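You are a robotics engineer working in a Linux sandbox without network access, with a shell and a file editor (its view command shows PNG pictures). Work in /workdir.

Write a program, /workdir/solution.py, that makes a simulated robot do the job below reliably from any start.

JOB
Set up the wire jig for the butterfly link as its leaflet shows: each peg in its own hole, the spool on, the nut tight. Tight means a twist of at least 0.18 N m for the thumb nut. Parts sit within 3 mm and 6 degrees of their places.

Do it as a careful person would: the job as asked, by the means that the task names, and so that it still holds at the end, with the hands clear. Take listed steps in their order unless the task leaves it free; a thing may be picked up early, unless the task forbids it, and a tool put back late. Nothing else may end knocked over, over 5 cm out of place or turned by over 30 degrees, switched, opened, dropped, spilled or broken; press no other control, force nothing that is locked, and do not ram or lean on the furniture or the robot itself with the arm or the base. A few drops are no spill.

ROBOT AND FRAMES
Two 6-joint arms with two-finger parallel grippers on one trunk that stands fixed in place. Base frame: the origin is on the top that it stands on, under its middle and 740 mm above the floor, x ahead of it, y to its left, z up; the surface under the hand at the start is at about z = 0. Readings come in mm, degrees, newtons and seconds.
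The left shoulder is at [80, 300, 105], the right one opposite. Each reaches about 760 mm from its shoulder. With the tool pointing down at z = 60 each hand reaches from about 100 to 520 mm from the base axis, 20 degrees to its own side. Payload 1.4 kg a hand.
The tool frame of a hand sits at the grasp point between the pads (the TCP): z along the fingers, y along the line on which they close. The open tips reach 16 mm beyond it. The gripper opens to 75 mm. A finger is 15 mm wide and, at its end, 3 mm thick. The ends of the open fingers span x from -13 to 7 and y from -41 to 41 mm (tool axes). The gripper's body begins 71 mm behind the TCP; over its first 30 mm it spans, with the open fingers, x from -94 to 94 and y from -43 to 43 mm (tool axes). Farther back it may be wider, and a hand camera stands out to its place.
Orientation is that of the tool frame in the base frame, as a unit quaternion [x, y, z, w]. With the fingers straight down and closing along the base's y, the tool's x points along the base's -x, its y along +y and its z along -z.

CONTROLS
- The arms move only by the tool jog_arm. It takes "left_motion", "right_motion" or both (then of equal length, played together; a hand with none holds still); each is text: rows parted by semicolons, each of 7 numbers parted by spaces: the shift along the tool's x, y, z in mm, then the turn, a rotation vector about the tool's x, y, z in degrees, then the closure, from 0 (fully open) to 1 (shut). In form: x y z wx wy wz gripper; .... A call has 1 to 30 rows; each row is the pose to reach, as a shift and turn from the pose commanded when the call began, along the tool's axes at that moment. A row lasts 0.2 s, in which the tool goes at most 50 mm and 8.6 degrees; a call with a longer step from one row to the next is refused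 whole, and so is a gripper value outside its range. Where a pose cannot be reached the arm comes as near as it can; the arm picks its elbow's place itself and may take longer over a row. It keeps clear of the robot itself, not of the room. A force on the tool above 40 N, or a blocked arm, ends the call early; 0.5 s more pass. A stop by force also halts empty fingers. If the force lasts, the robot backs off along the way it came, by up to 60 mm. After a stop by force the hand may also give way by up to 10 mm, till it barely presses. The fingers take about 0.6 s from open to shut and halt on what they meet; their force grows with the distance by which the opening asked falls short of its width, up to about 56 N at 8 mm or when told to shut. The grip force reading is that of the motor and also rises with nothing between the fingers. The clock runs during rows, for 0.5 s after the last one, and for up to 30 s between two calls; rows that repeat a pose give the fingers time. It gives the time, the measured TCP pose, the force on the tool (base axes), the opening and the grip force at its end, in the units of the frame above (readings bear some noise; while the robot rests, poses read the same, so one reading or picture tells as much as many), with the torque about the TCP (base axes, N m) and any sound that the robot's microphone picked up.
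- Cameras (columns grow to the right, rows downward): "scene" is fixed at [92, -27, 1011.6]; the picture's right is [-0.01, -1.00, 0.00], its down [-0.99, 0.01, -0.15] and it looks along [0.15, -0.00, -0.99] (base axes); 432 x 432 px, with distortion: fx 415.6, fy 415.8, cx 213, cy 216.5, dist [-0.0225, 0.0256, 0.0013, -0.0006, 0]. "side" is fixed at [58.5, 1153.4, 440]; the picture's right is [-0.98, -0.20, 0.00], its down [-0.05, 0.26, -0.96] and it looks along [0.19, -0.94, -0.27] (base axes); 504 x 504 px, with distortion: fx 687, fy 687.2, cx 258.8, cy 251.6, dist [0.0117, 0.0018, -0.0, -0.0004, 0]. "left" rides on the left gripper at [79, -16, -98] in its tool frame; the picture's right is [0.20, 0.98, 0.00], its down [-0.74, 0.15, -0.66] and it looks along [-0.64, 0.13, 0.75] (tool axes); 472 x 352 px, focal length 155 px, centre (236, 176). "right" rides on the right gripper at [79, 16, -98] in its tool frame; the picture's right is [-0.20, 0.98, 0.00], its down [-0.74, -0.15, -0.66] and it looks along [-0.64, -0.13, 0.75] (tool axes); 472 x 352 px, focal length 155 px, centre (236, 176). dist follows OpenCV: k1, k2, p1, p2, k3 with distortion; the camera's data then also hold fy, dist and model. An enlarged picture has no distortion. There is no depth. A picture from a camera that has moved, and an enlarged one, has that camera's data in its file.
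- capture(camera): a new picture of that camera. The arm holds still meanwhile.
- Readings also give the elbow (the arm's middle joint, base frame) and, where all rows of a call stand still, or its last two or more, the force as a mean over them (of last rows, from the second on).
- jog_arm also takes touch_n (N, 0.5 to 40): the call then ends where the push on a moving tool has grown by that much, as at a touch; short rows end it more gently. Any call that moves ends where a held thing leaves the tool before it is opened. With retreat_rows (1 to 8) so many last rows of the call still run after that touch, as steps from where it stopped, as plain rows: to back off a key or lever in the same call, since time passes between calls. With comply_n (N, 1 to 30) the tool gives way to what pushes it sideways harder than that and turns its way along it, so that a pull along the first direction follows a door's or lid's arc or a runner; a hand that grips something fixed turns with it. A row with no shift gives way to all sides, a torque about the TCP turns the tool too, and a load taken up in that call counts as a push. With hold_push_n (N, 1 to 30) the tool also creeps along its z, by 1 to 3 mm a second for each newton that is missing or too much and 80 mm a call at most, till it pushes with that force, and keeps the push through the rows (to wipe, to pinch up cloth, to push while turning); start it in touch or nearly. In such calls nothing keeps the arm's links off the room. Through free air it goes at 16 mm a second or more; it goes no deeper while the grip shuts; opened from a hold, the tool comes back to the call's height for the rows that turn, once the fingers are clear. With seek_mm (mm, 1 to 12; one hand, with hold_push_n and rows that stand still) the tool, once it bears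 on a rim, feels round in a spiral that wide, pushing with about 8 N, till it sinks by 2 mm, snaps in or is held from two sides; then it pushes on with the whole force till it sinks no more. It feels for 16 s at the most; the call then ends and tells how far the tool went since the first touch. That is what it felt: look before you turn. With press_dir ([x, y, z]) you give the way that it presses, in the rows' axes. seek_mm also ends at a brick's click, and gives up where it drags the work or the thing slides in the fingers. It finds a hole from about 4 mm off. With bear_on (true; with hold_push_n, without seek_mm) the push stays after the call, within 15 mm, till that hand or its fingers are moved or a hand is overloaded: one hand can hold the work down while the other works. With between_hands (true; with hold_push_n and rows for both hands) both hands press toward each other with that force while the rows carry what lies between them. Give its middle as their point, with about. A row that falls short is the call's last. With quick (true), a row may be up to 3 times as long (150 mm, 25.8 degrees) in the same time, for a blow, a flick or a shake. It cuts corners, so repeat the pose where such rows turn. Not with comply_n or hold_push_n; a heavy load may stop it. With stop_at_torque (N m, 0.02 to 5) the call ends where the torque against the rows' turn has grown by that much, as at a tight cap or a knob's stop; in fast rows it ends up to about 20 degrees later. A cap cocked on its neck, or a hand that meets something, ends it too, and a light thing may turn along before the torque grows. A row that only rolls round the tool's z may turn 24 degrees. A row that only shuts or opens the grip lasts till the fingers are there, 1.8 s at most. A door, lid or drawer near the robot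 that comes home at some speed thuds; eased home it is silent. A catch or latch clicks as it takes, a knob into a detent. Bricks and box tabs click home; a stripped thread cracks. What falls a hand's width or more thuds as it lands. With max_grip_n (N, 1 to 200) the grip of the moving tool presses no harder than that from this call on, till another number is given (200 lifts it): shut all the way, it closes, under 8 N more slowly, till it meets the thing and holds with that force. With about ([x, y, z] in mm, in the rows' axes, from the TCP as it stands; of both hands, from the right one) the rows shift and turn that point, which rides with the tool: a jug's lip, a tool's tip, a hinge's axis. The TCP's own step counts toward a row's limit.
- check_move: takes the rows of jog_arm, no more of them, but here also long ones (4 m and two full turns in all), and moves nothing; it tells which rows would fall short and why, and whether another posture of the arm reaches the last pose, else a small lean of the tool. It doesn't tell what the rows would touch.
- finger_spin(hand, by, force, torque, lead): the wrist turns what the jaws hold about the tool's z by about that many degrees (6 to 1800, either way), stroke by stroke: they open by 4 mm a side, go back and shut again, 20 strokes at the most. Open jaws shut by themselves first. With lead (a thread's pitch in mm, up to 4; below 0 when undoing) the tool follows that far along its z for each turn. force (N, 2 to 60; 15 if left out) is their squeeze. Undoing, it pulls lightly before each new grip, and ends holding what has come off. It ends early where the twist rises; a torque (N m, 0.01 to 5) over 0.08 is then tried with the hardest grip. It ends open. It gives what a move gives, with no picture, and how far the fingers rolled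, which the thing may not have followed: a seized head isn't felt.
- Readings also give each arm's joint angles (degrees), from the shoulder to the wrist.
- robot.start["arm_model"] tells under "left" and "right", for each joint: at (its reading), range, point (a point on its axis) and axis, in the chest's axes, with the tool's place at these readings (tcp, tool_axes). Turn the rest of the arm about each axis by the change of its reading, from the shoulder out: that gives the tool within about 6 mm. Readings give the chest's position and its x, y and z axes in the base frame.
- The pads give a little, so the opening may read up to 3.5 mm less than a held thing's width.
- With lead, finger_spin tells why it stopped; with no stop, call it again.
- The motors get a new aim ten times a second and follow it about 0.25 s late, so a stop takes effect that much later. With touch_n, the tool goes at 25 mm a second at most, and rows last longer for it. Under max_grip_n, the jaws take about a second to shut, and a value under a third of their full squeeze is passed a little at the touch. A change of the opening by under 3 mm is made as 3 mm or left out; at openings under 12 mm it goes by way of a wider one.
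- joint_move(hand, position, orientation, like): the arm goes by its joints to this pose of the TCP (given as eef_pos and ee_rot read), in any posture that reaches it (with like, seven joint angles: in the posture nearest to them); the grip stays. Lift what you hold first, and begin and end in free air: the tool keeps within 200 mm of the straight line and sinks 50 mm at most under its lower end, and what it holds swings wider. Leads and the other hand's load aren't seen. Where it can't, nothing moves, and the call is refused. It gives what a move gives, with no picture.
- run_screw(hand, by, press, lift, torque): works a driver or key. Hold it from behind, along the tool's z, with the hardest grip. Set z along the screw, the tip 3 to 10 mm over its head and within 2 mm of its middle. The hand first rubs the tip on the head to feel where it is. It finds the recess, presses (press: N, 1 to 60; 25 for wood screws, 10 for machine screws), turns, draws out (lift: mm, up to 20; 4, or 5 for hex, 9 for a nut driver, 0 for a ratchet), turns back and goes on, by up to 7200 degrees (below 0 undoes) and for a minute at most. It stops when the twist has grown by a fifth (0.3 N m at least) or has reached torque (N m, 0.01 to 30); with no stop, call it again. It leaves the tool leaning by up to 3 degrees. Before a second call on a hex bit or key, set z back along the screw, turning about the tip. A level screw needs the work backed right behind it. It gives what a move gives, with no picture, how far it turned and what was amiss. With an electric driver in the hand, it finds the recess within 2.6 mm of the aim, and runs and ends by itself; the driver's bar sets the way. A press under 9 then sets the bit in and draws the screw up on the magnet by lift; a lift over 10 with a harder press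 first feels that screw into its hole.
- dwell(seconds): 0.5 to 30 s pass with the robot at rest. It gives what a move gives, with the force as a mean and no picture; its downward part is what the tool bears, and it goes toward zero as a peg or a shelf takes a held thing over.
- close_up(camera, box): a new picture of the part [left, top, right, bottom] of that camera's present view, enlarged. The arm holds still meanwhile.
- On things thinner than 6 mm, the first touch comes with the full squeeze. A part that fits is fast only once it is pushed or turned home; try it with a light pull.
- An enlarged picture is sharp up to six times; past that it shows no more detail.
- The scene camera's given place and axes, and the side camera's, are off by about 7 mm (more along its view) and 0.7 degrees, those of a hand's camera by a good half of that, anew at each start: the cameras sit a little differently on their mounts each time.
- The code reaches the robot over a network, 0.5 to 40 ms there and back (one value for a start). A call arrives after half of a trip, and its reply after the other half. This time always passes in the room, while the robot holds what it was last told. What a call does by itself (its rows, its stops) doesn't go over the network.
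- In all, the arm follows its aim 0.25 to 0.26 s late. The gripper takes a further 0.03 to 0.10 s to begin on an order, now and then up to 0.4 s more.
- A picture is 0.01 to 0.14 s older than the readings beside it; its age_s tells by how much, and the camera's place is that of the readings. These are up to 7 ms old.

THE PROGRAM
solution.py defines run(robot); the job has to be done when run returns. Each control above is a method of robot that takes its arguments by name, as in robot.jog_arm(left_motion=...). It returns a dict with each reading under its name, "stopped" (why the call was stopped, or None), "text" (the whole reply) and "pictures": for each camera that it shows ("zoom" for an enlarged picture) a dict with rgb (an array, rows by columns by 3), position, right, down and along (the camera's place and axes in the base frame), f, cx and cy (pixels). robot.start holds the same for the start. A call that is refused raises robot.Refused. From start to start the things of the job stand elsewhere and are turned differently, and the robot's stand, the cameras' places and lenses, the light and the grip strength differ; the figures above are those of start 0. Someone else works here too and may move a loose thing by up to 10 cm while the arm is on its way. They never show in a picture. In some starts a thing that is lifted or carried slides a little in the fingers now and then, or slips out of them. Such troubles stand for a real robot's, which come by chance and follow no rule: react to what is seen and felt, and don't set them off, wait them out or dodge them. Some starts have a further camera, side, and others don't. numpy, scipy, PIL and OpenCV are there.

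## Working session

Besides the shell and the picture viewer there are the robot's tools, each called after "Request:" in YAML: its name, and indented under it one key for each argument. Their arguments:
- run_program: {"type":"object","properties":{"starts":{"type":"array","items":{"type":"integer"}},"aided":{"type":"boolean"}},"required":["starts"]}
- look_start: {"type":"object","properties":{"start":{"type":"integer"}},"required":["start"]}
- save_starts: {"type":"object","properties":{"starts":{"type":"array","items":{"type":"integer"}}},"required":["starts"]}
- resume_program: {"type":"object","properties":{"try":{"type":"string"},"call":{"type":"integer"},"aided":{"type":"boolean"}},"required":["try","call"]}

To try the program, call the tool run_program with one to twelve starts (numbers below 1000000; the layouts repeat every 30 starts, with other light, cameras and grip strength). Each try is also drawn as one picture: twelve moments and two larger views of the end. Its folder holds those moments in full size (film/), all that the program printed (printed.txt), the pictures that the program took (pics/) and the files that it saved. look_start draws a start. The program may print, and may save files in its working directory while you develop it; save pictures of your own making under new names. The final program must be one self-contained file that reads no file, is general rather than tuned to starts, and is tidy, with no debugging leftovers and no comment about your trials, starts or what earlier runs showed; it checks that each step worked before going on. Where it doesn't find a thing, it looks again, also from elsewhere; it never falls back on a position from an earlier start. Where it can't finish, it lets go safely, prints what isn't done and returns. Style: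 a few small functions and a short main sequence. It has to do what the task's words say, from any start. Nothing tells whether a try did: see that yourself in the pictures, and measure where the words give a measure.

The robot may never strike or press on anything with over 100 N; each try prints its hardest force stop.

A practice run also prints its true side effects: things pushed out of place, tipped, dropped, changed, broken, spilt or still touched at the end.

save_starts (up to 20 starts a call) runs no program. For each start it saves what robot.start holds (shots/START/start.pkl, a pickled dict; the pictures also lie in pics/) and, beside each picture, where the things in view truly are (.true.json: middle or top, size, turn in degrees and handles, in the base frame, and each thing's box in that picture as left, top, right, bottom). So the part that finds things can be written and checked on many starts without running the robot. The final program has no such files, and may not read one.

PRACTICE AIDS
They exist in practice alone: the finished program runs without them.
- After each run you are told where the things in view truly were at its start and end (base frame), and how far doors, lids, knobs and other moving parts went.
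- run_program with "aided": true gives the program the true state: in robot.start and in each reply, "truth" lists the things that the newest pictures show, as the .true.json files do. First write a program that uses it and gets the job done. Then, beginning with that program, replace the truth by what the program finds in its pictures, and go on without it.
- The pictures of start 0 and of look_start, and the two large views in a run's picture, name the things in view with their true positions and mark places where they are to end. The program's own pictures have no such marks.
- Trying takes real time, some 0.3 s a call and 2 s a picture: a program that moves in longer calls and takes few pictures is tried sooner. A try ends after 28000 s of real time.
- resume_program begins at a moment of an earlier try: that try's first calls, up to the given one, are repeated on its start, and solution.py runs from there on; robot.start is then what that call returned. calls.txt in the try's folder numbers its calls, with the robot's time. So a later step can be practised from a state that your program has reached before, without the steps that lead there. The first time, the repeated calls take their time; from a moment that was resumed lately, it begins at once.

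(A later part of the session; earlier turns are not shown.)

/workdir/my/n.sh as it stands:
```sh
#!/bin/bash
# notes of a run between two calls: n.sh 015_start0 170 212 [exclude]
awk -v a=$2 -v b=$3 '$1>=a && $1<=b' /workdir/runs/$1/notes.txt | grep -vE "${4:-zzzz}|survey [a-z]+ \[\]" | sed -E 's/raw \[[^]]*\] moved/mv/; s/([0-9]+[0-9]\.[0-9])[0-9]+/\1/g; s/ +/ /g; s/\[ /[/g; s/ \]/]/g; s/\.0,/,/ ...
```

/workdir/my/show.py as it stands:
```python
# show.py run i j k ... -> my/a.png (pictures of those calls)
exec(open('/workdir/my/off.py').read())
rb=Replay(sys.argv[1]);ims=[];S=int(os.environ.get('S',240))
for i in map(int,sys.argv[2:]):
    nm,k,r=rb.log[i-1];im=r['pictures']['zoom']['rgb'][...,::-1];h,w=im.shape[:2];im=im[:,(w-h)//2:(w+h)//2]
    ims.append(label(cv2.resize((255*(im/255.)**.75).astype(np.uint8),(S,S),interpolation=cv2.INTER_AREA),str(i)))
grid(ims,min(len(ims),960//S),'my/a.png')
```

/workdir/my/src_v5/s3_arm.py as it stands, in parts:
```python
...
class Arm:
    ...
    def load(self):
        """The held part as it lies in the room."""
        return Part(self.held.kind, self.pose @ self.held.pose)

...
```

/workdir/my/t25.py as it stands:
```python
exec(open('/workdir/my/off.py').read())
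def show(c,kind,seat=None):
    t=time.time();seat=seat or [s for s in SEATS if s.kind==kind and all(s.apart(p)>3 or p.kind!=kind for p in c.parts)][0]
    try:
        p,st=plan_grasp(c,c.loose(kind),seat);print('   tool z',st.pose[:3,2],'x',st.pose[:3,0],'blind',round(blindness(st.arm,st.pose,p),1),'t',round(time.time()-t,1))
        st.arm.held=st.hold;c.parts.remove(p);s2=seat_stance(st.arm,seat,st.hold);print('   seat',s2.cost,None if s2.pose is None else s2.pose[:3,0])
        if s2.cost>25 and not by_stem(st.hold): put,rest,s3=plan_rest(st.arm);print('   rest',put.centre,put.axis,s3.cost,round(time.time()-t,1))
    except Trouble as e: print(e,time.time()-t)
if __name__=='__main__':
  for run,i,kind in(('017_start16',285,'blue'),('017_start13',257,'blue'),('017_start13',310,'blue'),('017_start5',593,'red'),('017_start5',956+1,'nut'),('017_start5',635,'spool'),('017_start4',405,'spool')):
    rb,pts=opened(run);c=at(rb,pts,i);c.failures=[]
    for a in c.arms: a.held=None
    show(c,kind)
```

```bash
cd /workdir && my/n.sh 022_start47 0 530 "down|  stroke| jig [0-9]|gap " | grep -vE "survey (red|spool|yellow|nut|collar)" | cut -c1-200
```

```text
39 jig moved [-0.01 -0.03 0 0 0 -0.01]
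40 still []
54 survey blue [([-6,159,30.0],0,1.33),([134,-85,30.0],0,1.28),([60,-89,30.0],0,1.2),([119,-12,19.0],75,0.92),([278,146,16.0],45,0.46),([159,29,43.0],30,0.32)]
71 plan blue [59.6 -88.7 30.] 0 right cost 0.63 0.04 hold [0.5 0 12.] [-0 -0 -1.] open 26.8 [59.2 9.41 103.8 65.9 87.6 4.24]
74 sight blue [59.0 -90.1 29.5] raw 32.2 moved [-0.56 -1.43 -0.5] tilt 0.10 turned 0.10 score 1.69
77 sight blue [59.6 -90.3 29.2] raw 29.1 moved [0.53 -0.18 -0.26] tilt 0.09 turned 0.04 score 1.68
81 sight blue [59.2 -91.0 28.9] raw 28.5 moved [-0.4 -0.71 -0.27] tilt 0.06 turned 0.04 score 1.53
81 closing [0.33 -0.26 0.39] [-0 0 -1.]
83 held [0.16 -0.08 12.8] mv [-0.66 -0.08 0.43] axis [-0.01 0 -1.] turned 0.42 score 0.89 open 12.9
86 held [0.01 0.01 12.9] mv [-0.15 0.09 0.15] axis [-0 0 -1.] turned 0.45 score 0.87 open 12.9
109 held [-0.05 -0.01 13.0] mv [-0.06 -0.01 0.11] axis [0 -0 -1.] turned 0.29 score 0.87 open 12.9
113 SEATED blue [0.16 0.1 -0.09] 0.46 1.82
113 plan blue [133.6 -84.6 30.] 0 right cost 1.00 0.04 hold [0.5 0 12.] [-0 0 -1.] open 26.8 [45.5 -0.78 114.8 65.1 87.6 5.51]
116 sight blue [134.9 -86.4 30.] raw 31.1 moved [1.33 -1.77 0.] tilt 0.10 turned 0.10 score 1.75
121 sight blue [134.1 -87.4 29.6] raw 29.2 moved [-0.83 -0.95 -0.38] tilt 0.11 turned 0.04 score 1.63
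124 sight blue [133.9 -87.7 29.4] raw 28.9 moved [-0.18 -0.36 -0.2] tilt 0.05 turned 0.07 score 1.54
124 closing [0.07 -0.26 0.63] [-0.01 0 -1.]
126 held [-0.53 -0.22 13.] mv [-1.1 -0.22 0.38] axis [-0.02 -0.01 -1.] turned 0.60 score 0.82 open 12.9
129 held [-0.65 -0.14 13.1] mv [-0.12 0.08 0.14] axis [-0.01 -0 -1.] turned 0.55 score 0.82 open 12.9
149 held [-0.67 -0.04 13.0] mv [-0.02 0.09 -0.1] axis [-0.01 0 -1.] turned 0.33 score 0.87 open 12.9
153 SEATED blue [0.18 0.12 0.18] 0.46 1.87
153 plan blue [-6.39 159.3 30.] 0 left cost 1.22 0.60 hold [0.5 0 12.] [-0 -0 -1.] open 26.8 [40.2 34.4 67.8 73.9 87.3 -98.1]
159 sight blue [-6.84 158.7 30.] raw 29.6 moved [-0.45 -0.6 0.] tilt 0.07 turned 0.07 score 1.82
162 sight blue [-6.22 157.3 30.8] raw 30.1 moved [0.62 -1.38 0.89] tilt 0.07 turned 0.03 score 1.81
171 sight blue [-6.42 157.5 30.7] raw 29.1 moved [-0.2 0.16 -0.18] tilt 0.02 turned 0.05 score 1.66
173 closing [-0.16 -0.7 0.08] [-0 0 -1.]
175 held [-0.17 -0.1 12.3] mv [-0.51 -0.1 0.26] axis [-0.01 0.01 -1.] turned 0.75 score 0.86 open 13.3
178 held [-0.33 -0.04 12.5] mv [-0.16 0.06 0.24] axis [-0.01 0.01 -1.] turned 0.29 score 0.85 open 12.9
198 held [-0.55 0.04 12.8] mv [-0.22 0.08 0.29] axis [-0.02 0.01 -1.] turned 0.60 score 0.71 open 12.9
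202 SEATED blue [0.03 -0.03 0.3] 0.47 1.82
202 plan blue [119.4 -12.2 19.] 75 right cost 33.1 17.1 hold [-0.54 0 15.8] [1 0 -0.] open 21.8 [24.1 -4.78 124.3 54.0 73.7 112.6]
206 sight blue [118.3 -14.3 21.5] raw 20.1 moved [-1.16 -2.18 2.5] tilt 60.7 turned 15.5 score 1.30
206 plan blue [118.3 -14.3 21.5] 61 right cost 23.7 6.53 hold [0.5 -0 12.] [0.94 0 -0.34] open 21.8 [27.3 -1.71 119.9 58.1 78.8 108.7]
209 sight blue [114.8 -13.6 31.] raw 20.0 moved [-3.45 0.69 9.5] tilt 65.5 turned 4.99 score 1.30
209 plan blue [114.8 -13.6 31.] 66 right cost 7.81 4.03 hold [-3.86 0 13.8] [-0.64 0 -0.77] open 26.8 [56.7 26.8 88.7 82.6 105.0 -40.3]
213 sight blue [122.1 -16.4 34.] raw 22.1 moved [7.27 -2.74 3.] tilt 67.0 turned 1.52 score 1.36
213 plan blue [122.1 -16.4 34.] 67 left cost 4.78 1.53 hold [0.5 0 12.] [0.5 0 -0.87] open 26.8 [53.9 20.6 93.5 29.0 65.9 -7.79]
219 sight blue [125.0 -15.1 18.8] raw 18.8 moved [2.92 1.29 -15.1] tilt 54.7 turned 13.8 score 0.95
219 TROUBLE it is not clear how the blue lies
222 jig moved [0.03 0.14 0 0 0 0.]
223 still [1.85,1.86,1.79]
234 survey blue [([119,-16,28.0],30,0.92),([278,147,16.0],45,0.42),([160,29,43.0],30,0.34)]
255 SEATED blue [-2.44 -1.05 8.1] 12.5 -0.12
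255 plan blue [118.6 -15.7 28.] 30 right cost 4.78 4.15 hold [0.8 0 13.9] [-0 0 -1.] open 26.8 [54.9 -23.7 140.3 33.3 94.7 -61.9]
258 sight blue [124.7 -19.1 31.5] raw 24.0 moved [6.11 -3.46 3.5] tilt 74.9 turned 54.6 score 0.92
258 plan blue [124.7 -19.1 31.5] 75 right cost 7.38 4.25 hold [1.9 -0 13.4] [0.5 -0 -0.87] open 21.8 [18.1 -4.45 124.4 44.6 43.2 -48.8]
261 sight blue [123.6 -19.0 26.5] raw 22.7 moved [-1.11 0.14 -5.] tilt 65.5 turned 9.47 score 1.07
261 plan blue [123.6 -19.0 26.5] 66 right cost 7.10 3.97 hold [1.66 -0 13.6] [0.5 -0 -0.87] open 26.8 [28.7 -11.9 128.2 41.2 58.7 -49.9]
264 sight blue [127.5 -20.4 29.2] raw 29.2 moved [3.87 -1.35 2.75] tilt 121.2 turned 168.8 score 0.81
264 TROUBLE the blue is not where it was
267 jig moved [0 0.01 0 0 0 -0.]
268 still [1.84,1.86,1.79]
279 survey blue [([119,-15,28.0],30,0.92),([278,147,16.0],45,0.43),([160,31,43.0],30,0.32)]
300 SEATED blue [-3.31 -1.52 -4.89] 14.2 -0.14
300 plan blue [118.5 -15.4 28.] 30 right cost 4.84 4.22 hold [0.8 0 13.9] [-0 0 -1.] open 26.8 [54.9 -23.6 140.2 33.3 94.7 -61.9]
303 sight blue [124.4 -19.7 33.5] raw 23.6 moved [5.92 -4.33 5.5] tilt 74.4 turned 54.4 score 0.94
303 plan blue [124.4 -19.7 33.5] 74 right cost 8.08 4.95 hold [0.5 0 12.] [0.5 0 -0.87] open 26.8 [23.4 -16.1 133.5 36.0 49.9 -51.1]
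306 sight blue [132.6 -21.6 31.] raw 20.4 moved [8.23 -1.89 -2.5] tilt 82.4 turned 8.16 score 1.02
306 plan blue [132.6 -21.6 31.] 82 right cost 17.8 1.80 hold [0.24 -0 13.9] [1 -0 -0.] open 26.8 [47.4 13.8 99.4 71.8 92.3 -37.5]
309 sight blue [119.4 -15.2 22.5] raw 22.5 moved [-13.1 6.38 -8.46] tilt 44.5 turned 123.7 score 1.06
309 plan blue [119.4 -15.2 22.5] 45 right cost 13.2 9.70 hold [-3.16 0 13.9] [-0.64 0 -0.77] open 26.8 [49.6 10.7 104.3 66.5 91.4 -56.6]
312 sight blue [119.4 -15.3 27.5] raw 25.0 moved [-0.02 -0.14 4.96] tilt 35.3 turned 9.26 score 1.01
316 sight blue [120.9 -15.8 26.4] raw 24.9 moved [1.52 -0.42 -1.04] tilt 52.3 turned 17.1 score 1.01
325 sight blue [121.5 -17.1 26.1] raw 23.6 moved [0.54 -1.33 -0.29] tilt 62.0 turned 9.77 score 1.06
327 TOUCH [-2.61 -1.05 -3.07] [-0.84 -0.65 7.9] -0.10
332 closing [-2.44 -0.03 2.6] [-0.63 0 -0.78]
334 held [-6.62 0.47 16.8] mv [-1.03 0.47 0.24] axis [-0.7 -0.03 -0.71] turned 5.72 score 0.58 open 11.3
335 TROUBLE stopped in row 4 (right hand): the held thing left the tool; the commanded pose is now the measured one
340 jig moved [0.26 0.01 0 0 0 0.03]
341 still [1.85,1.85,1.79]
352 survey blue [([118,-16,20.0],150,0.92),([278,147,16.0],45,0.44),([160,29,43.0],30,0.35)]
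373 SEATED blue [6.85 1.8 7.04] 14.0 -0.20
373 plan blue [118.3 -16.3 20.5] 150 right cost 13.5 4.23 hold [10.9 0 26.8] [0.5 0 0.87] open 14.0 [51.3 11.1 100.9 74.6 87.0 -91.7]
376 sight blue [121.4 -14.1 31.] raw 21.2 moved [3.09 2.19 10.5] tilt 77.8 turned 121.1 score 1.13
376 plan blue [121.4 -14.1 31.] 78 left cost 19.9 2.70 hold [0.5 0 12.] [0.94 0 -0.34] open 26.8 [63.5 47.7 44.1 77.3 83.3 -31.2]
382 sight blue [117.5 -16.3 28.] raw 19.8 moved [-3.92 -2.13 -3.] tilt 30.2 turned 48.9 score 1.25
382 plan blue [117.5 -16.3 28.] 30 right cost 7.81 5.79 hold [-3.36 0 13.9] [-0.34 0 -0.94] open 26.8 [51.5 15.7 98.3 72.0 95.1 -46.4]
388 sight blue [116.8 -16.2 18.4] raw 18.4 moved [-0.73 0.02 -9.56] tilt 49.3 turned 78.7 score 0.86
388 plan blue [116.8 -16.2 18.4] 49 right cost 21.0 17.4 hold [0.14 0 15.9] [-0.64 -0 -0.77] open 21.8 [36.8 -23.2 140.3 39.5 91.1 111.5]
392 sight blue [115.7 -20.6 28.5] raw 31.8 moved [-1.12 -4.39 10.0] tilt 26.7 turned 61.7 score 0.84
392 TROUBLE the blue is not where it was
394 jig moved [-0.01 -0.04 0 0 0 -0.]
395 still [1.85,1.86,1.79]
406 survey blue [([118,-17,20.0],150,0.84),([278,146,16.0],45,0.43),([160,29,43.0],30,0.31)]
427 SEATED blue [-3.21 -1.02 -6.2] 15.9 -0.18
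487 survey blue [([119,-21,26.0],45,0.76)]
527 TROUBLE no blue is to be seen
529 jig moved [0 0.01 0 0 0 0.]
530 still [1.85,1.86,1.78]
```

View /workdir/runs/022_start47/shots0.jpg

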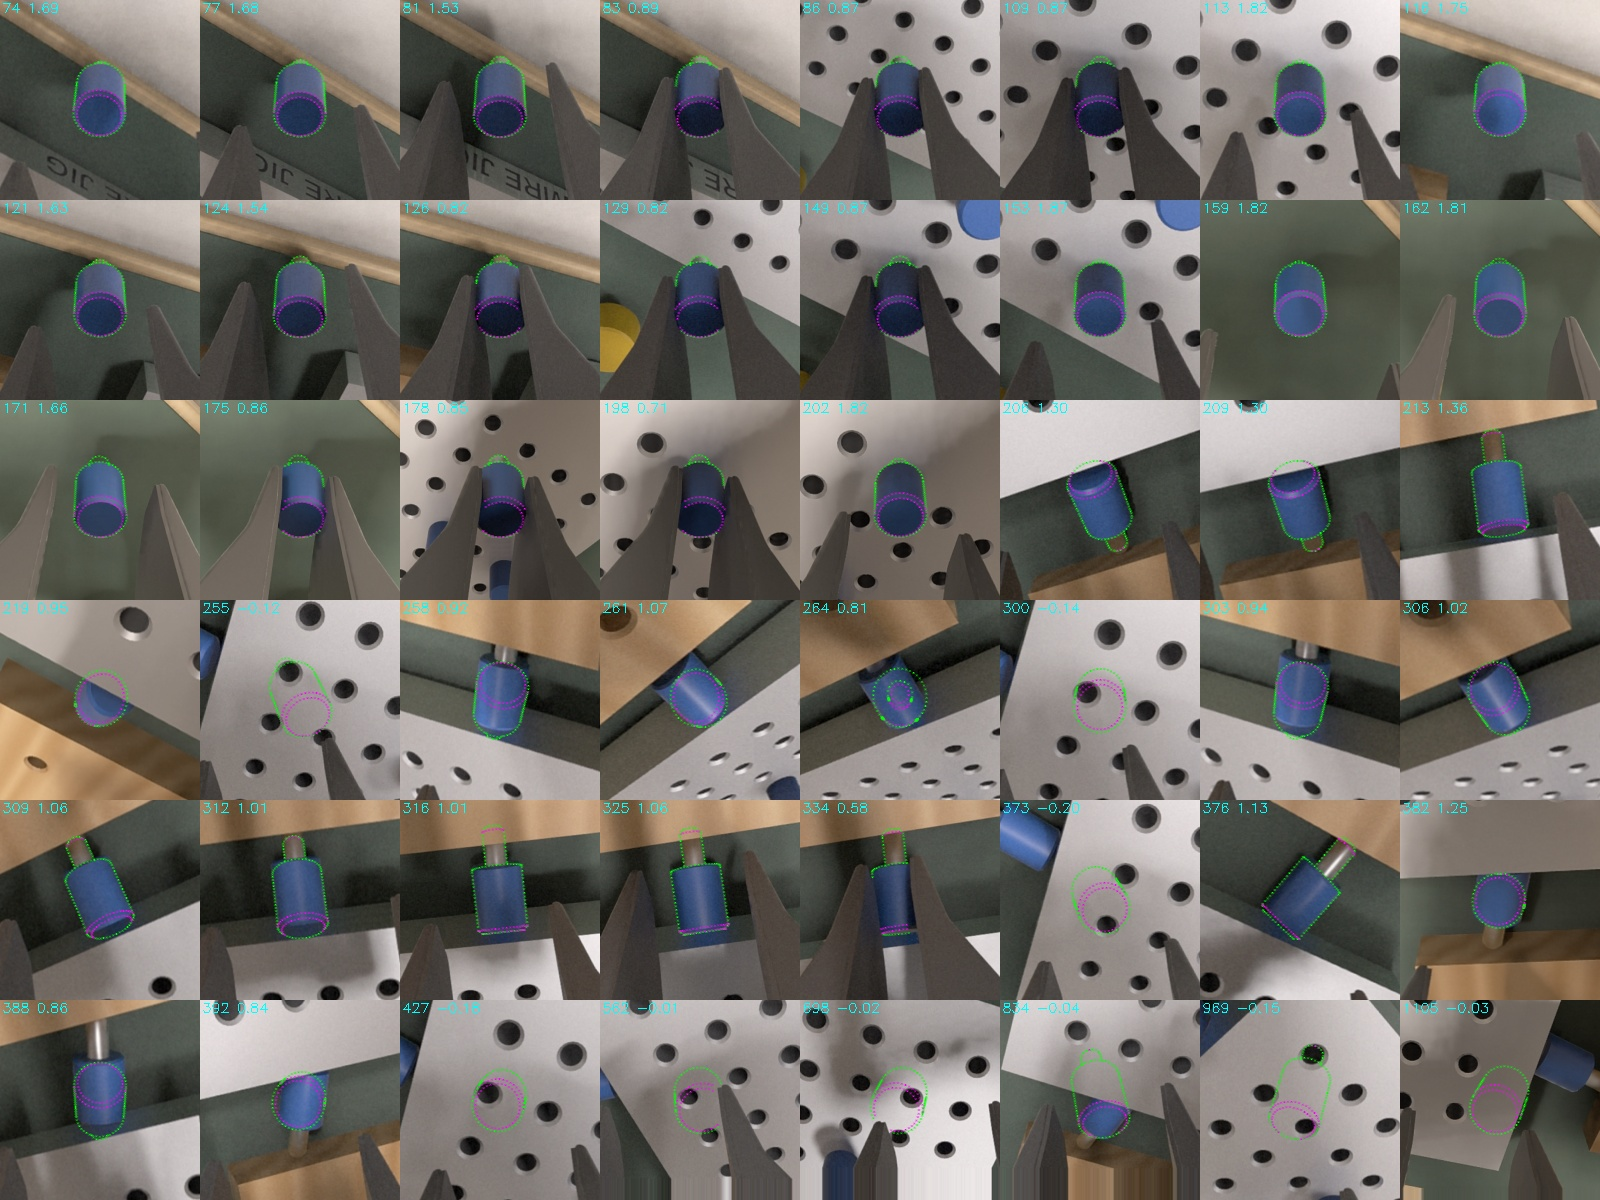

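```bash
cd /workdir && a=$(grep -m1 "plan nut" runs/022_start46/notes.txt | cut -d' ' -f1); my/n.sh 022_start46 $a 2000 "down|  stroke| jig [0-9]|gap |still|jig moved|SEATED|TWISTS" | cut -c1-200; echo; a=$(grep -m1 "plan collar" runs/022_start34/notes.txt | cut -d' ' -f1); my/n.sh 022_start34 $a 2000 "down|  stroke| jig [0-9]|gap |still|jig moved|SEATED|TWISTS" | cut -c1-200 | head -22
```

```text
576 plan nut [-262.2 -62.7 12.] 45 left cost 39.6 15.6 hold [-2.53 -0 16.4] [0.86 0.42 -0.29] open 36.0 [38.6 1.21 129.7 74.9 84.7 9.91]
579 sight nut [-268.2 -66.9 12.5] raw 16.0 moved [-5.98 -4.17 0.5] tilt 49.6 turned 9.69 score 1.65
579 plan nut [-268.2 -66.9 12.5] 50 left cost 42.9 18.9 hold [-1.53 0 15.1] [0.8 -0.44 -0.41] open 36.0 [50.3 -12.9 133.7 73.7 81.1 -45.3]
583 sight nut [-267.4 -63.8 12.5] raw 14.6 moved [0.86 3.16 0.] tilt 50.6 turned 1.52 score 1.74
586 sight nut [-267.6 -64.2 12.6] raw 12.8 moved [-0.2 -0.47 0.1] tilt 50.3 turned 0.24 score 1.88
592 TROUBLE the left hand did not get there
594 TROUBLE stopped in row 1 (left hand): the arm was blocked (arm near the robot's body); the commanded pose is now the measured one
611 survey nut [([-262,-63,12.0],45,1.22),([207,76,38.0],75,0.28),([138,-88,23.0],105,0.01)]
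615 plan nut [-262.1 -63.2 12.] 45 left cost 41.9 17.9 hold [-1.98 0 16.6] [0.83 -0.4 -0.39] open 36.0 [95.6 -13.5 137.2 72.8 100.9 -21.9]
619 sight nut [-262.8 -56.0 12.5] raw 16.1 moved [-0.7 7.2 0.5] tilt 51.4 turned 10.7 score 1.76
619 plan nut [-262.8 -56.0 12.5] 51 right cost 46.4 22.4 hold [4.86 0 15.7] [-0.97 0.23 0.04] open 36.0 [69.8 60.8 33.6 61.9 49.6 -23.0]
625 sight nut [-276.8 -69.7 13.] raw 19.0 moved [-14.0 -13.6 0.5] tilt 53.6 turned 2.25 score 1.12
625 plan nut [-276.8 -69.7 13.] 54 left cost 44.9 20.9 hold [0.39 0 15.9] [0.85 0.51 -0.13] open 35.0 [56.0 -4.3 132.7 74.4 91.7 17.4]
631 sight nut [-268.0 -63.9 12.] raw 14.7 moved [8.82 5.78 -1.] tilt 47.1 turned 6.52 score 1.76
631 plan nut [-268.0 -63.9 12.] 47 left cost 48.3 24.3 hold [-4.36 0 16.2] [0.92 -0.27 -0.29] open 36.0 [53.4 -4 131.1 74.9 86.4 -29.7]
635 sight nut [-268.0 -64.1 12.5] raw 15.3 moved [0.01 -0.21 0.5] tilt 50.1 turned 3.13 score 1.82
642 TROUBLE the left hand did not get there
644 TROUBLE stopped in row 2 (left hand): the arm was blocked (arm near the robot's body); the commanded pose is now the measured one
646 TROUBLE stopped in row 1 (left hand): the arm was blocked (arm near the robot's body); the commanded pose is now the measured one
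663 survey nut [([-262,-63,12.0],45,1.21),([207,76,38.0],75,0.34),([137,-91,22.0],75,-0.23)]
667 plan nut [-261.8 -62.5 12.] 45 left cost 39.8 15.8 hold [-0.66 0 16.1] [0.76 0.49 -0.42] open 36.0 [26.9 -3.98 132.7 73.2 80.8 9.97]
670 sight nut [-267.1 -68.3 12.5] raw 15.8 moved [-5.3 -5.76 0.5] tilt 49.6 turned 10.0 score 1.73
670 plan nut [-267.1 -68.3 12.5] 50 left cost 50.2 26.2 hold [-2.52 0 16.2] [0.88 0.44 -0.2] open 36.0 [63.0 -3.18 131.1 74.5 93.2 16.4]
673 sight nut [-268.0 -62.6 12.5] raw 15.8 moved [-0.87 5.7 0.] tilt 49.8 turned 1.18 score 1.80
673 plan nut [-268.0 -62.6 12.5] 50 right cost 47.8 23.8 hold [4.99 0 16.4] [-0.95 0.32 0.03] open 36.0 [70.0 58.3 39.2 56.8 50.0 -16.1]
674 TROUBLE the left hand did not get there
677 TROUBLE the left hand did not get there
693 survey nut [([-262,-63,12.0],45,1.22),([207,76,39.0],75,0.25),([138,-88,24.0],105,0.05)]
697 plan nut [-262.1 -63.2 12.] 45 left cost 41.9 17.9 hold [-2.06 0 16.4] [0.83 -0.41 -0.38] open 36.0 [94.4 -12.9 136.9 72.8 100.5 -22.6]
701 sight nut [-262.9 -56.5 12.5] raw 15.9 moved [-0.87 6.69 0.5] tilt 51.5 turned 10.6 score 1.71
701 plan nut [-262.9 -56.5 12.5] 52 left cost 45.7 21.7 hold [-1.13 0 16.6] [0.81 -0.5 -0.3] open 35.0 [88.9 -12.3 136.3 72.7 100.5 -22.0]
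704 sight nut [-263.0 -56.4 12.5] raw 16.0 moved [-0.07 0.11 0.] tilt 51.4 turned 0.16 score 1.77
711 TROUBLE the left hand did not get there
728 survey nut [([-262,-63,12.0],45,1.22),([207,76,38.0],75,0.26),([138,-88,23.0],105,0.01)]
755 survey nut [([-265,-61,12.0],45,1.09)]
755 plan nut [-264.8 -61 12.] 45 left cost 43.5 19.5 hold [-2.4 0 16.7] [0.86 0.42 -0.3] open 36.0 [38.4 -0.08 130.2 74.7 85.4 9.62]
758 sight nut [-268.1 -66.8 12.5] raw 15.2 moved [-3.32 -5.8 0.5] tilt 49.3 turned 9.47 score 1.75
758 plan nut [-268.1 -66.8 12.5] 49 left cost 53.3 29.3 hold [-0.75 -0 16.0] [0.8 0.53 -0.27] open 35.0 [48.8 -4.66 131.8 73.8 88.8 13.8]
761 sight nut [-268.5 -64.3 12.5] raw 15.7 moved [-0.37 2.46 -0.] tilt 49.5 turned 0.44 score 1.81
765 sight nut [-268.5 -65.0 12.3] raw 12.3 moved [0.03 -0.75 -0.18] tilt 49.4 turned 0.11 score 1.81
767 sight nut [-268.1 -65.3 12.2] raw 12.3 moved [0.38 -0.27 -0.06] tilt 49.3 turned 0.08 score 1.86
768 closing [-0.18 -0.88 0.03] [0.8 0.53 -0.27]
769 TROUBLE the nut is not in the fingers
770 lay [-80 110 22.] [-0.61 0.35 0.71] 3.48
779 laid [0.73 0.49 2.41]
795 survey nut [([-77,111,22.0],45,1.24),([207,76,39.0],75,0.25),([138,-88,23.0],105,-0.04)]
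799 plan nut [-76.7 110.5 22.] 45 left cost 18.4 0.65 hold [0.5 0 12.] [-0.5 -0 -0.87] open 39.4 [28.9 31.7 77.9 75.8 80.9 38.4]
802 sight nut [-77.3 104.8 21.5] raw 24.0 moved [-0.6 -5.72 -0.5] tilt 43.8 turned 3.34 score 1.85
807 sight nut [-78.5 104.9 21.6] raw 20.8 moved [-1.19 0.1 0.11] tilt 41.6 turned 2.20 score 1.84
814 sight nut [-77.5 103.8 21.0] raw 19.8 moved [1.01 -1.13 -0.57] tilt 41.9 turned 0.31 score 1.68
816 closing [-0.47 -0.3 -0.4] [-0.51 -0 -0.86]
818 held [0.07 -0.32 11.2] mv [0.04 -0.32 -0.31] axis [-0.53 -0.01 -0.85] turned 1.35 score 1.03 open 23.2
819 lay [-80 110 19.5] [0 0 1.] 3.49
832 laid [-0.95 -1.2 -2.19]
834 plan nut [-80 110 19.5] 0 left cost 2.08 0.50 hold [0.5 -0 12.] [-0 0 -1.] open 39.4 [39.0 22.1 88.3 63.0 89.8 -5.25]
837 sight nut [-81.7 109.1 19.5] raw 19.4 moved [-1.74 -0.83 0.] tilt 0.06 turned 0.06 score 1.77
842 sight nut [-81.4 111.0 20.4] raw 18.5 moved [0.29 1.84 0.96] tilt 0.12 turned 0.06 score 1.88
846 sight nut [-82.0 111.0 20.1] raw 20.0 moved [-0.58 0.06 -0.29] tilt 0.12 turned 0.01 score 1.92
848 closing [-0.26 0.57 -0.46] [0.01 -0 -1.]
850 held [0.82 -0.26 11.1] mv [0.58 -0.26 -0.37] axis [-0.02 -0 -1.] turned 1.82 score 1.31 open 23.2
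853 held [0.9 -0.26 11.0] mv [0.08 0 -0.1] axis [-0.01 -0 -1.] turned 0.53 score 1.26 open 23.2
873 held [1.12 -0.29 10.8] mv [0.22 -0.03 -0.19] axis [-0.05 -0.02 -1.] turned 2.46 score 1.25 open 23.2
886 nut -40 130 [1.08 0.1 7.16] 1.93
972 DONE

462 plan collar [-255.8 103.0 13.5] 45 left cost 33.9 9.99 hold [-0.43 0 15.7] [0.81 -0.42 -0.41] open 39.0 [69.9 -9.3 134.5 74.7 98.9 -25.8]
466 sight collar [-261.0 108.0 13.] raw 13.4 moved [-5.15 5.07 -0.5] tilt 41.9 turned 8.16 score 1.91
466 plan collar [-261.0 108.0 13.] 42 left cost 34.2 10.2 hold [-1.81 0 15.2] [0.77 0.44 -0.46] open 39.0 [15.0 -2.43 131.0 76.1 81.9 6.63]
470 sight collar [-264.0 100.8 13.] raw 12.8 moved [-3.06 -7.24 0.] tilt 40.9 turned 1.21 score 1.96
470 plan collar [-264.0 100.8 13.] 41 left cost 34.5 10.5 hold [-1.77 0 15.6] [0.79 0.44 -0.43] open 39.0 [17.2 -0.59 131.1 76.9 81.6 7.55]
473 sight collar [-263.8 100.3 13.] raw 13.3 moved [0.21 -0.51 0.] tilt 40.7 turned 0.22 score 1.93
478 sight collar [-264.0 100.4 13.0] raw 13.4 moved [-0.15 0.13 0.01] tilt 40.8 turned 0.29 score 1.96
480 sight collar [-264.2 100.2 12.9] raw 13.4 moved [-0.17 -0.26 -0.04] tilt 40.8 turned 0.09 score 1.92
480 closing [0.71 0.42 0.33] [0.79 0.44 -0.43]
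481 TROUBLE stopped in row 1 (left hand): the held thing left the tool; the commanded pose is now the measured one
498 survey nut [([-202,-39,20.0],0,1.5),([135,-96,17.0],90,-0.07),([-282,94,11.0],15,0.4)]
501 survey collar [([-282,96,4.0],0,1.47),([22,6,43.0],90,0.57),([75,-12,43.0],90,0.46)]
506 TROUBLE no way to take the collar
523 survey nut [([-202,-39,20.0],0,1.5),([128,-96,17.0],90,-0.06),([-282,94,11.0],15,0.39)]
526 survey collar [([-282,96,4.0],0,1.47),([22,6,43.0],90,0.57),([75,-12,43.0],90,0.45)]
531 TROUBLE no way to take the collar
548 survey nut [([-202,-39,20.0],0,1.5),([128,-96,17.0],90,-0.06),([-282,94,11.0],15,0.4)]
551 survey collar [([-282,96,4.0],0,1.47),([22,6,43.0],90,0.57),([75,-12,43.0],90,0.46)]
556 TROUBLE no way to take the collar
571 survey nut [([-202,-39,20.0],0,1.5),([128,-96,17.0],90,-0.04),([-282,94,11.0],15,0.41)]
574 survey collar [([-282,96,4.0],0,1.47),([22,6,43.0],90,0.57),([75,-12,43.0],90,0.45)]
579 TROUBLE no way to take the collar
```

```bash
cd /workdir && cat my/calls.py; python3 my/calls.py 022_start46 580 598; python3 my/calls.py 022_start46 632 648; sed -n 592,596p runs/022_start46/calls.txt | cut -c1-300
```

```text
# calls.py run a b
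exec(open('/workdir/my/off.py').read())
import re
rb=Replay(sys.argv[1])
for a,b in zip(sys.argv[2::2],sys.argv[3::2]):
  for i in range(int(a),int(b)+1):
    nm,k,r=rb.log[i-1]
    if nm=='jog_arm' and not isinstance(r,str):
        h='left' if 'left_motion' in k else 'right'
        ex=re.findall(r'\(row[^)]*\)',r['text'])
        print(i,h[0],np.array(k[h+'_motion'].split(';')[-1].split(),float).round(1).tolist(),r[h+'_eef_pos'],[round(x) for x in r[h+'_joint angles']],'F',r[h+'_ft_force'],r[h+'_moment'],r[h+'_opening'],*ex[:1],'STOP' if r['stopped'] else '')
580 l [0.0, 0.0, 0.0, 0.0, 0.0, 0.0, 0.4] [128.2, 218.3, 61.1] [38, 1, 0, 130, 76, 85, 11] F [0.9, -1.0, 0.3] [0.04, 0.0, 0.01] 47.8 
581 l [0.2, 1.7, -151.0, -18.5, -46.3, 67.3, 0.4] [189.1, 189.4, 196.0] [50, -33, 0, 112, 79, 88, -46] F [0.5, 0.0, 0.0] [0.02, -0.02, 0.07] 47.8 
582 l [57.7, -86.8, 105.4, 30.4, 19.7, -3.1, 0.4] [135.9, 217.6, 60.9] [50, -13, 0, 134, 74, 81, -46] F [-0.2, 0.1, 0.3] [0.03, 0.02, -0.04] 47.8 
584 l [0.0, 0.0, 0.0, 0.0, 0.0, 0.0, 0.5] [136.1, 218.0, 60.0] [50, -13, 0, 134, 74, 81, -46] F [-0.1, 1.5, 0.9] [0.01, 0.02, -0.03] 35.6 
585 l [-1.3, -0.0, 19.4, -1.0, -0.8, -1.4, 0.5] [130.1, 218.5, 41.6] [51, -14, 0, 138, 68, 81, -44] F [0.4, 0.1, 0.7] [0.03, -0.06, -0.03] 35.6 
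587 l [-1.8, -1.8, 16.8, 0.4, 0.1, -0.4, 0.5] [128.5, 218.5, 38.4] [52, -14, 0, 139, 67, 81, -44] F [1.0, 0.1, 0.2] [0.02, -0.01, -0.02] 35.6 (row 1: the arm would meet the robot's body; short by 4.0 mm and 0.0 degrees) 
588 l [-1.5, -1.1, 13.3, 0.4, 0.1, -0.4, 0.5] [128.8, 218.0, 38.0] [52, -14, 0, 139, 67, 81, -44] F [0.1, -0.6, 0.2] [0.02, 0.01, -0.02] 35.6 (row 1: the arm would meet the robot's body; short by 7.0 mm and 0.0 degrees) 
589 l [-1.0, -1.5, 13.0, 0.6, 0.2, -0.5, 0.5] [128.8, 218.0, 38.0] [52, -14, 0, 139, 67, 81, -44] F [0.4, 1.0, 1.3] [-0.01, -0.06, -0.02] 35.6 (row 1: the arm would meet the robot's body; short by 7.0 mm and 0.0 degrees) 
590 l [-1.0, -1.5, 13.0, 0.6, 0.2, -0.5, 0.5] [128.8, 218.0, 38.0] [52, -14, 0, 139, 67, 81, -44] F [0.5, -0.4, 1.0] [-0.04, 0.01, -0.04] 35.6 (row 1: the arm would meet the robot's body; short by 7.0 mm and 0.0 degrees) 
591 l [-1.0, -1.5, 13.0, 0.6, 0.2, -0.5, 0.5] [128.8, 218.0, 38.0] [52, -14, 0, 139, 67, 81, -44] F [0.0, 0.3, 1.0] [0.01, 0.0, -0.03] 35.6 (row 1: the arm would meet the robot's body; short by 6.0 mm and 0.0 degrees) 
592 l [-1.0, -1.5, 13.0, 0.6, 0.2, -0.5, 0.5] [128.8, 218.0, 38.0] [52, -14, 0, 139, 67, 81, -44] F [-0.4, 0.3, 0.2] [0.05, 0.05, -0.03] 35.6 (row 1: the arm would meet the robot's body; short by 6.0 mm and 0.0 degrees) 
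593 l [0.0, 0.0, 0.0, 0.0, 0.0, 0.0, 0.4] [129.1, 218.5, 37.7] [51, -14, 0, 139, 67, 81, -44] F [-0.6, 1.0, -0.2] [0.04, 0.03, 0.01] 41.6 
594 l [4.3, -11.8, -32.7, 0.0, 0.0, 0.0, 0.4] [129.0, 218.8, 37.8] [51, -14, 0, 139, 67, 81, -44] F [-0.7, -0.7, 0.0] [0.02, -0.01, -0.01] 41.6 (row 1: the arm would meet the robot's body; short by 6.0 mm and 0.0 degrees) STOP
595 l [0.0, 0.0, 0.0, 0.0, 0.0, 0.0, 0.4] [129.0, 218.8, 37.9] [51, -14, 0, 139, 67, 81, -44] F [-0.7, -0.1, 1.0] [0.0, 0.03, 0.01] 47.8 
596 l [4.3, -11.8, -32.7, 0.0, 0.0, 0.0, 0.4] [129.2, 218.6, 38.0] [51, -14, 0, 139, 67, 81, -44] F [0.2, -0.2, -1.7] [0.02, 0.0, 0.01] 47.8 (row 1: the arm would meet the robot's body; short by 8.0 mm and 0.0 degrees) 
597 l [197.5, -4.1, -147.1, -29.9, -29.6, -127.0, 0.4] [180.8, 405.4, 192.0] [-41, -32, 0, 112, 78, 88, -7] F [-0.8, 0.1, -0.6] [0.03, -0.04, -0.01] 47.8 
598 l [1.5, 35.8, -26.9, -7.2, -5.0, -18.3, 0.4] [150.4, 428.4, 216.1] [-55, -35, 0, 108, 80, 89, -1] F [1.0, -0.6, -0.5] [0.03, 0.01, -0.02] 47.8 
632 r [-9.6, -8.0, -19.4, 1.2, -1.8, 0.5, 0.4] [152.7, -430.3, 216.1] [-55, -35, 0, 108, 79, 90, 1] F [-0.1, 0.1, -1.1] [0.01, -0.05, 0.0] 47.5 
633 l [0.0, 0.0, 0.0, 0.0, 0.0, 0.0, 0.4] [115.5, 204.9, 60.3] [54, -5, 0, 131, 74, 91, 17] F [0.4, -0.8, -0.1] [-0.05, -0.03, -0.01] 47.8 
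634 l [-4.8, 23.1, 2.3, 5.0, 1.4, 45.4, 0.4] [138.5, 215.0, 61.3] [54, -4, 0, 130, 74, 87, -28] F [-0.5, 0.7, 0.7] [-0.02, -0.03, -0.02] 47.8 (row 18: the arm would meet the robot's body; short by 7.0 mm and 2.0 degrees) 
636 l [0.0, 0.0, 0.0, 0.0, 0.0, 0.0, 0.5] [138.7, 215.5, 61.5] [54, -4, 0, 130, 74, 87, -28] F [-0.1, 0.3, -1.1] [-0.02, -0.03, 0.0] 35.4 
637 l [-0.5, -6.6, 23.6, 1.8, -1.5, 2.7, 0.5] [130.7, 221.0, 53.6] [54, -5, 0, 133, 73, 86, -29] F [0.4, 0.2, 0.0] [0.01, -0.01, 0.02] 35.4 (row 2: the arm would meet the robot's body; short by 4.0 mm and 1.0 degrees) 
638 l [-4.5, -1.0, 12.9, 0.2, -2.0, 2.0, 0.5] [129.9, 221.1, 53.1] [54, -5, 0, 133, 73, 86, -29] F [0.1, -1.7, 0.2] [0.05, -0.04, 0.01] 35.4 (row 1: the arm would meet the robot's body; short by 7.0 mm and 1.0 degrees) 
639 l [-4.6, -0.3, 12.2, 0.2, -1.9, 1.8, 0.5] [129.9, 221.1, 53.1] [54, -5, 0, 133, 73, 86, -29] F [0.4, -0.8, 0.9] [0.06, -0.03, 0.02] 35.4 (row 1: the arm would meet the robot's body; short by 6.0 mm and 1.0 degrees) 
640 l [-4.6, -0.3, 12.2, 0.2, -1.9, 1.8, 0.5] [129.9, 221.1, 53.1] [54, -5, 0, 133, 73, 86, -29] F [1.5, -0.9, 0.0] [0.02, -0.02, 0.04] 35.4 (row 1: the arm would meet the robot's body; short by 7.0 mm and 1.0 degrees) 
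641 l [-4.6, -0.3, 12.2, 0.2, -1.9, 1.8, 0.5] [129.9, 221.1, 53.1] [54, -5, 0, 133, 73, 86, -29] F [1.3, 0.0, -0.5] [0.03, 0.01, -0.01] 35.4 (row 1: the arm would meet the robot's body; short by 7.0 mm and 1.0 degrees) 
642 l [-4.6, -0.3, 12.2, 0.2, -1.9, 1.8, 0.5] [129.9, 221.1, 53.1] [54, -5, 0, 133, 73, 86, -29] F [0.3, -1.4, 0.8] [0.05, -0.02, 0.04] 35.4 (row 1: the arm would meet the robot's body; short by 7.0 mm and 1.0 degrees) 
643 l [0.0, 0.0, 0.0, 0.0, 0.0, 0.0, 0.4] [129.3, 220.6, 53.2] [54, -5, 0, 133, 73, 86, -29] F [1.1, -0.7, 0.0] [0.04, -0.01, 0.0] 41.6 
644 l [12.7, -10.0, -31.0, 0.0, 0.0, 0.0, 0.4] [129.5, 220.6, 53.3] [54, -5, 0, 133, 73, 86, -29] F [-0.4, -0.2, 0.5] [0.0, -0.01, 0.03] 41.6 STOP
645 l [0.0, 0.0, 0.0, 0.0, 0.0, 0.0, 0.4] [129.5, 220.6, 53.3] [54, -5, 0, 133, 73, 86, -29] F [0.5, 0.6, -0.4] [-0.05, -0.03, -0.01] 47.5 
646 l [12.7, -10.0, -31.0, 0.0, 0.0, 0.0, 0.4] [129.5, 220.6, 53.3] [54, -5, 0, 133, 73, 86, -29] F [0.1, -0.5, -0.1] [0.02, 0.0, 0.01] 47.5 STOP
647 l [0.0, 0.0, 0.0, 0.0, 0.0, 0.0, 0.3] [129.6, 220.7, 53.3] [54, -5, 0, 133, 73, 86, -29] F [0.5, -0.4, 0.1] [-0.01, 0.03, -0.02] 53.5 
648 l [12.7, -10.0, -31.0, 0.0, 0.0, 0.0, 0.3] [127.8, 223.2, 85.9] [54, -9, 0, 128, 81, 86, -29] F [0.5, 0.5, -0.8] [-0.04, -0.05, -0.03] 53.5 
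592 812.5 s jog_arm
593 813.7 s jog_arm
594 814.3 s jog_arm
595 815.4 s jog_arm
596 816.1 s jog_arm
```

```bash
cd /workdir && S=320 python3 my/show.py 022_start46 579 583 586 619 625 767; ls runs/022_start46/film; cat my/t34.py
```

```text
00_0s.png
01_52s.png
02_94s.png
03_155s.png
04_243s.png
05_387s.png
06_532s.png
07_730s.png
08_963s.png
09_1203s.png
10_1419s.png
11_1711s.png
exec(open('/workdir/my/off.py').read())
def seg(p,a,b):
    t=np.clip((p-a)@(b-a)/((b-a)@(b-a)),0,1);return norm(p-a-t[:,None]*(b-a),axis=1),t
rows=[]
for d in sorted(glob.glob('/workdir/runs/01[789]_*')):
    run=d.split('/')[-1];rb=Replay(run);c=Cell(rb)
    for i,(nm,k,r) in enumerate(rb.log):
        if nm!='jog_arm' or isinstance(r,str): continue
        a=c.arms['right_motion' in k];c.state=r
        if a.joints[2]<125: continue
        tool,P,_=a.chain(a.joints);h=hand_spheres(a.opening,a.side);ce=apply(tool,h[:,:3])
        g,t=seg(ce,P[1],P[2]);g-=h[:,3];cam=apply(tool,a.mount[:3,3])[None]
        b=cylinder_distance(ce-P[0]*[1,1,0],0,0,105)-h[:,3]
        rows.append(("meet" in r['text'],run,i+1,a.joints.round().tolist(),round(g.min()),h[g.argmin()].round().tolist(),round(t[g.argmin()],2),'cam',round(seg(cam,P[1],P[2])[0][0]),'wrist',seg(P[3:5],P[1],P[2])[0].round().tolist(),'base',round(b.min()),h[b.argmin()].round().tolist()))
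seen=set()
for r in rows:
    if r[0] and (r[1],r[3][0]//5) not in seen: seen.add((r[1],r[3][0]//5));print(*r)
for key in (lambda r:r[4],lambda r:r[8],lambda r:r[12],lambda r:-r[3][2]):
    seen=set();print()
    for r in sorted([r for r in rows if not r[0]],key=key):
        if r[1] not in seen and len(seen)<4: seen.add(r[1]);print(*r)
```

View /workdir/my/a.png

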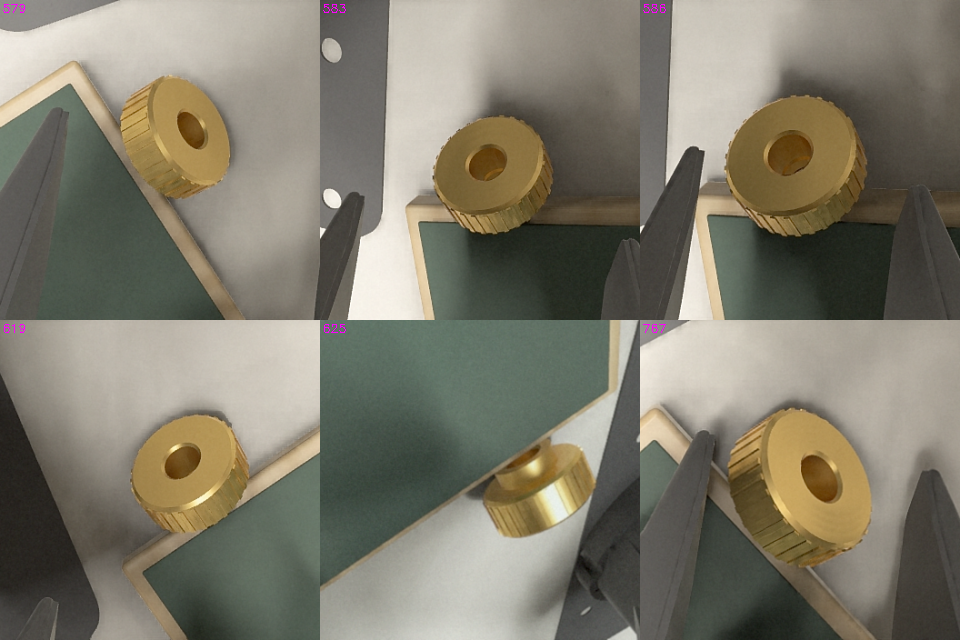

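```bash
cd /workdir && cat my/tab.py; cat my/t28.py; ls shots | tr '\n' ' '; python3 - <<'E'
import json,glob
print(json.dumps(json.load(open(glob.glob('/workdir/shots/16/pics/*scene.true.json')[0])))[:1500])
E
```

```text
import json,glob,pickle,sys
for s in range(int(sys.argv[1]),int(sys.argv[2])):
    th={}
    for f in glob.glob(f'shots/{s}/pics/*.true.json'):
        for t in json.load(open(f))['things']:
            th[(t['name'],tuple(t.get('centre',[])))]=t
    d=pickle.load(open(f'shots/{s}/start.pkl','rb'))
    print('==',s,d['left_eef_pos'],d['right_eef_pos'],list(d['pictures']))
    out=[]
    for k in sorted(th):
        t=th[k]
        if 'cone' in t['name'] or 'shirt' in t['name']: continue
        n=t['name'].replace('small ','').replace('medium ','').replace('large ','').replace(' peg','').replace('copper wire ','')
        c=[int(x) for x in t['centre']]
        ex=''
        if t.get('tilt',0): ex=f" TILT{t['tilt']} yaw{t['yaw']:.0f}"
        if n in('wire jig','white basket') or 'board' in n or 'leaf' in n: ex+=f" yaw{t['yaw']:.0f} {t['size']}"
        out.append(f"{n}{c}{ex}")
    print('; '.join(out))
exec(open('/workdir/my/t25.py').read().replace("__name__=='__main__'","0"))
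for run,i,kind in(('018_start4',578,'collar'),('018_start16',744,'nut'),('018_start16',305,'blue'),('018_start4',None,'spool'),('018_start5',None,'nut'),('018_start12',None,'nut')):
    rb,pts=opened(run)
    if i is None: i=[j for j,n in rb.notes if n.startswith('plan '+kind)][:2][-1]+1
    c=at(rb,pts,i);c.failures=[]
    for a in c.arms: a.held=None
    print(run,i,[apply(inv(c.base),p.centre) for p in c.loose(kind)])
    show(c,kind)
0 1 10 11 12 13 14 15 16 17 18 19 2 3 4 5 6 7 8 9 {"time_s": 0.0, "things": [{"name": "small blue peg", "centre": [331.0, -311.0, 7.0], "size": [14.0, 14.0, 29.0], "yaw": -166.0, "tilt": 90, "foot_top_z": [-3.0, 17.0], "box": [248, 144, 256, 153]}, {"name": "small blue peg", "centre": [231.0, -254.0, 17.0], "size": [14.0, 14.0, 29.0], "yaw": -75.0, "tilt": 91, "foot_top_z": [9.0, 25.0], "box": [255, 182, 265, 190]}, {"name": "small blue peg", "centre": [452.0, -169.0, 25.0], "size": [14.0, 14.0, 29.0], "yaw": -6.0, "tilt": 0, "foot_top_z": [10.0, 39.0], "box": [184, 140, 188, 148]}, {"name": "small blue peg", "centre": [156.0, -90.0, 15.0], "size": [14.0, 14.0, 29.0], "yaw": 20.0, "tilt": 0, "foot_top_z": [0.0, 29.0], "box": [229, 240, 234, 247]}, {"name": "medium red peg", "centre": [452.0, -112.0, 25.0], "size": [20.0, 20.0, 29.0], "yaw": -128.0, "tilt": 0, "foot_top_z": [10.0, 39.0], "box": [166, 152, 173, 161]}, {"name": "medium red peg", "centre": [459.0, -226.0, 25.0], "size": [20.0, 20.0, 29.0], "yaw": 153.0, "tilt": 0, "foot_top_z": [10.0, 39.0], "box": [197, 127, 204, 135]}, {"name": "large yellow peg", "centre": [308.0, -335.0, 15.0], "size": [26.0, 26.0, 29.0], "yaw": -86.0, "tilt": 0, "foot_top_z": [0.0, 29.0], "box": [259, 143, 269, 154]}, {"name": "large yellow peg", "centre": [441.0, 3.0, 25.0], "size": [26.0, 26.0, 29.0],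 "yaw": -73.0, "tilt": 0, "foot_top_z": [10.0, 39.0], "box": [134, 179, 144, 189]}, {"name": "copper wire spool", "centre": [332.0, 128.0, 25.0], "size": [50.0, 50.0, 30.0], "yaw": 35.0, "til
```

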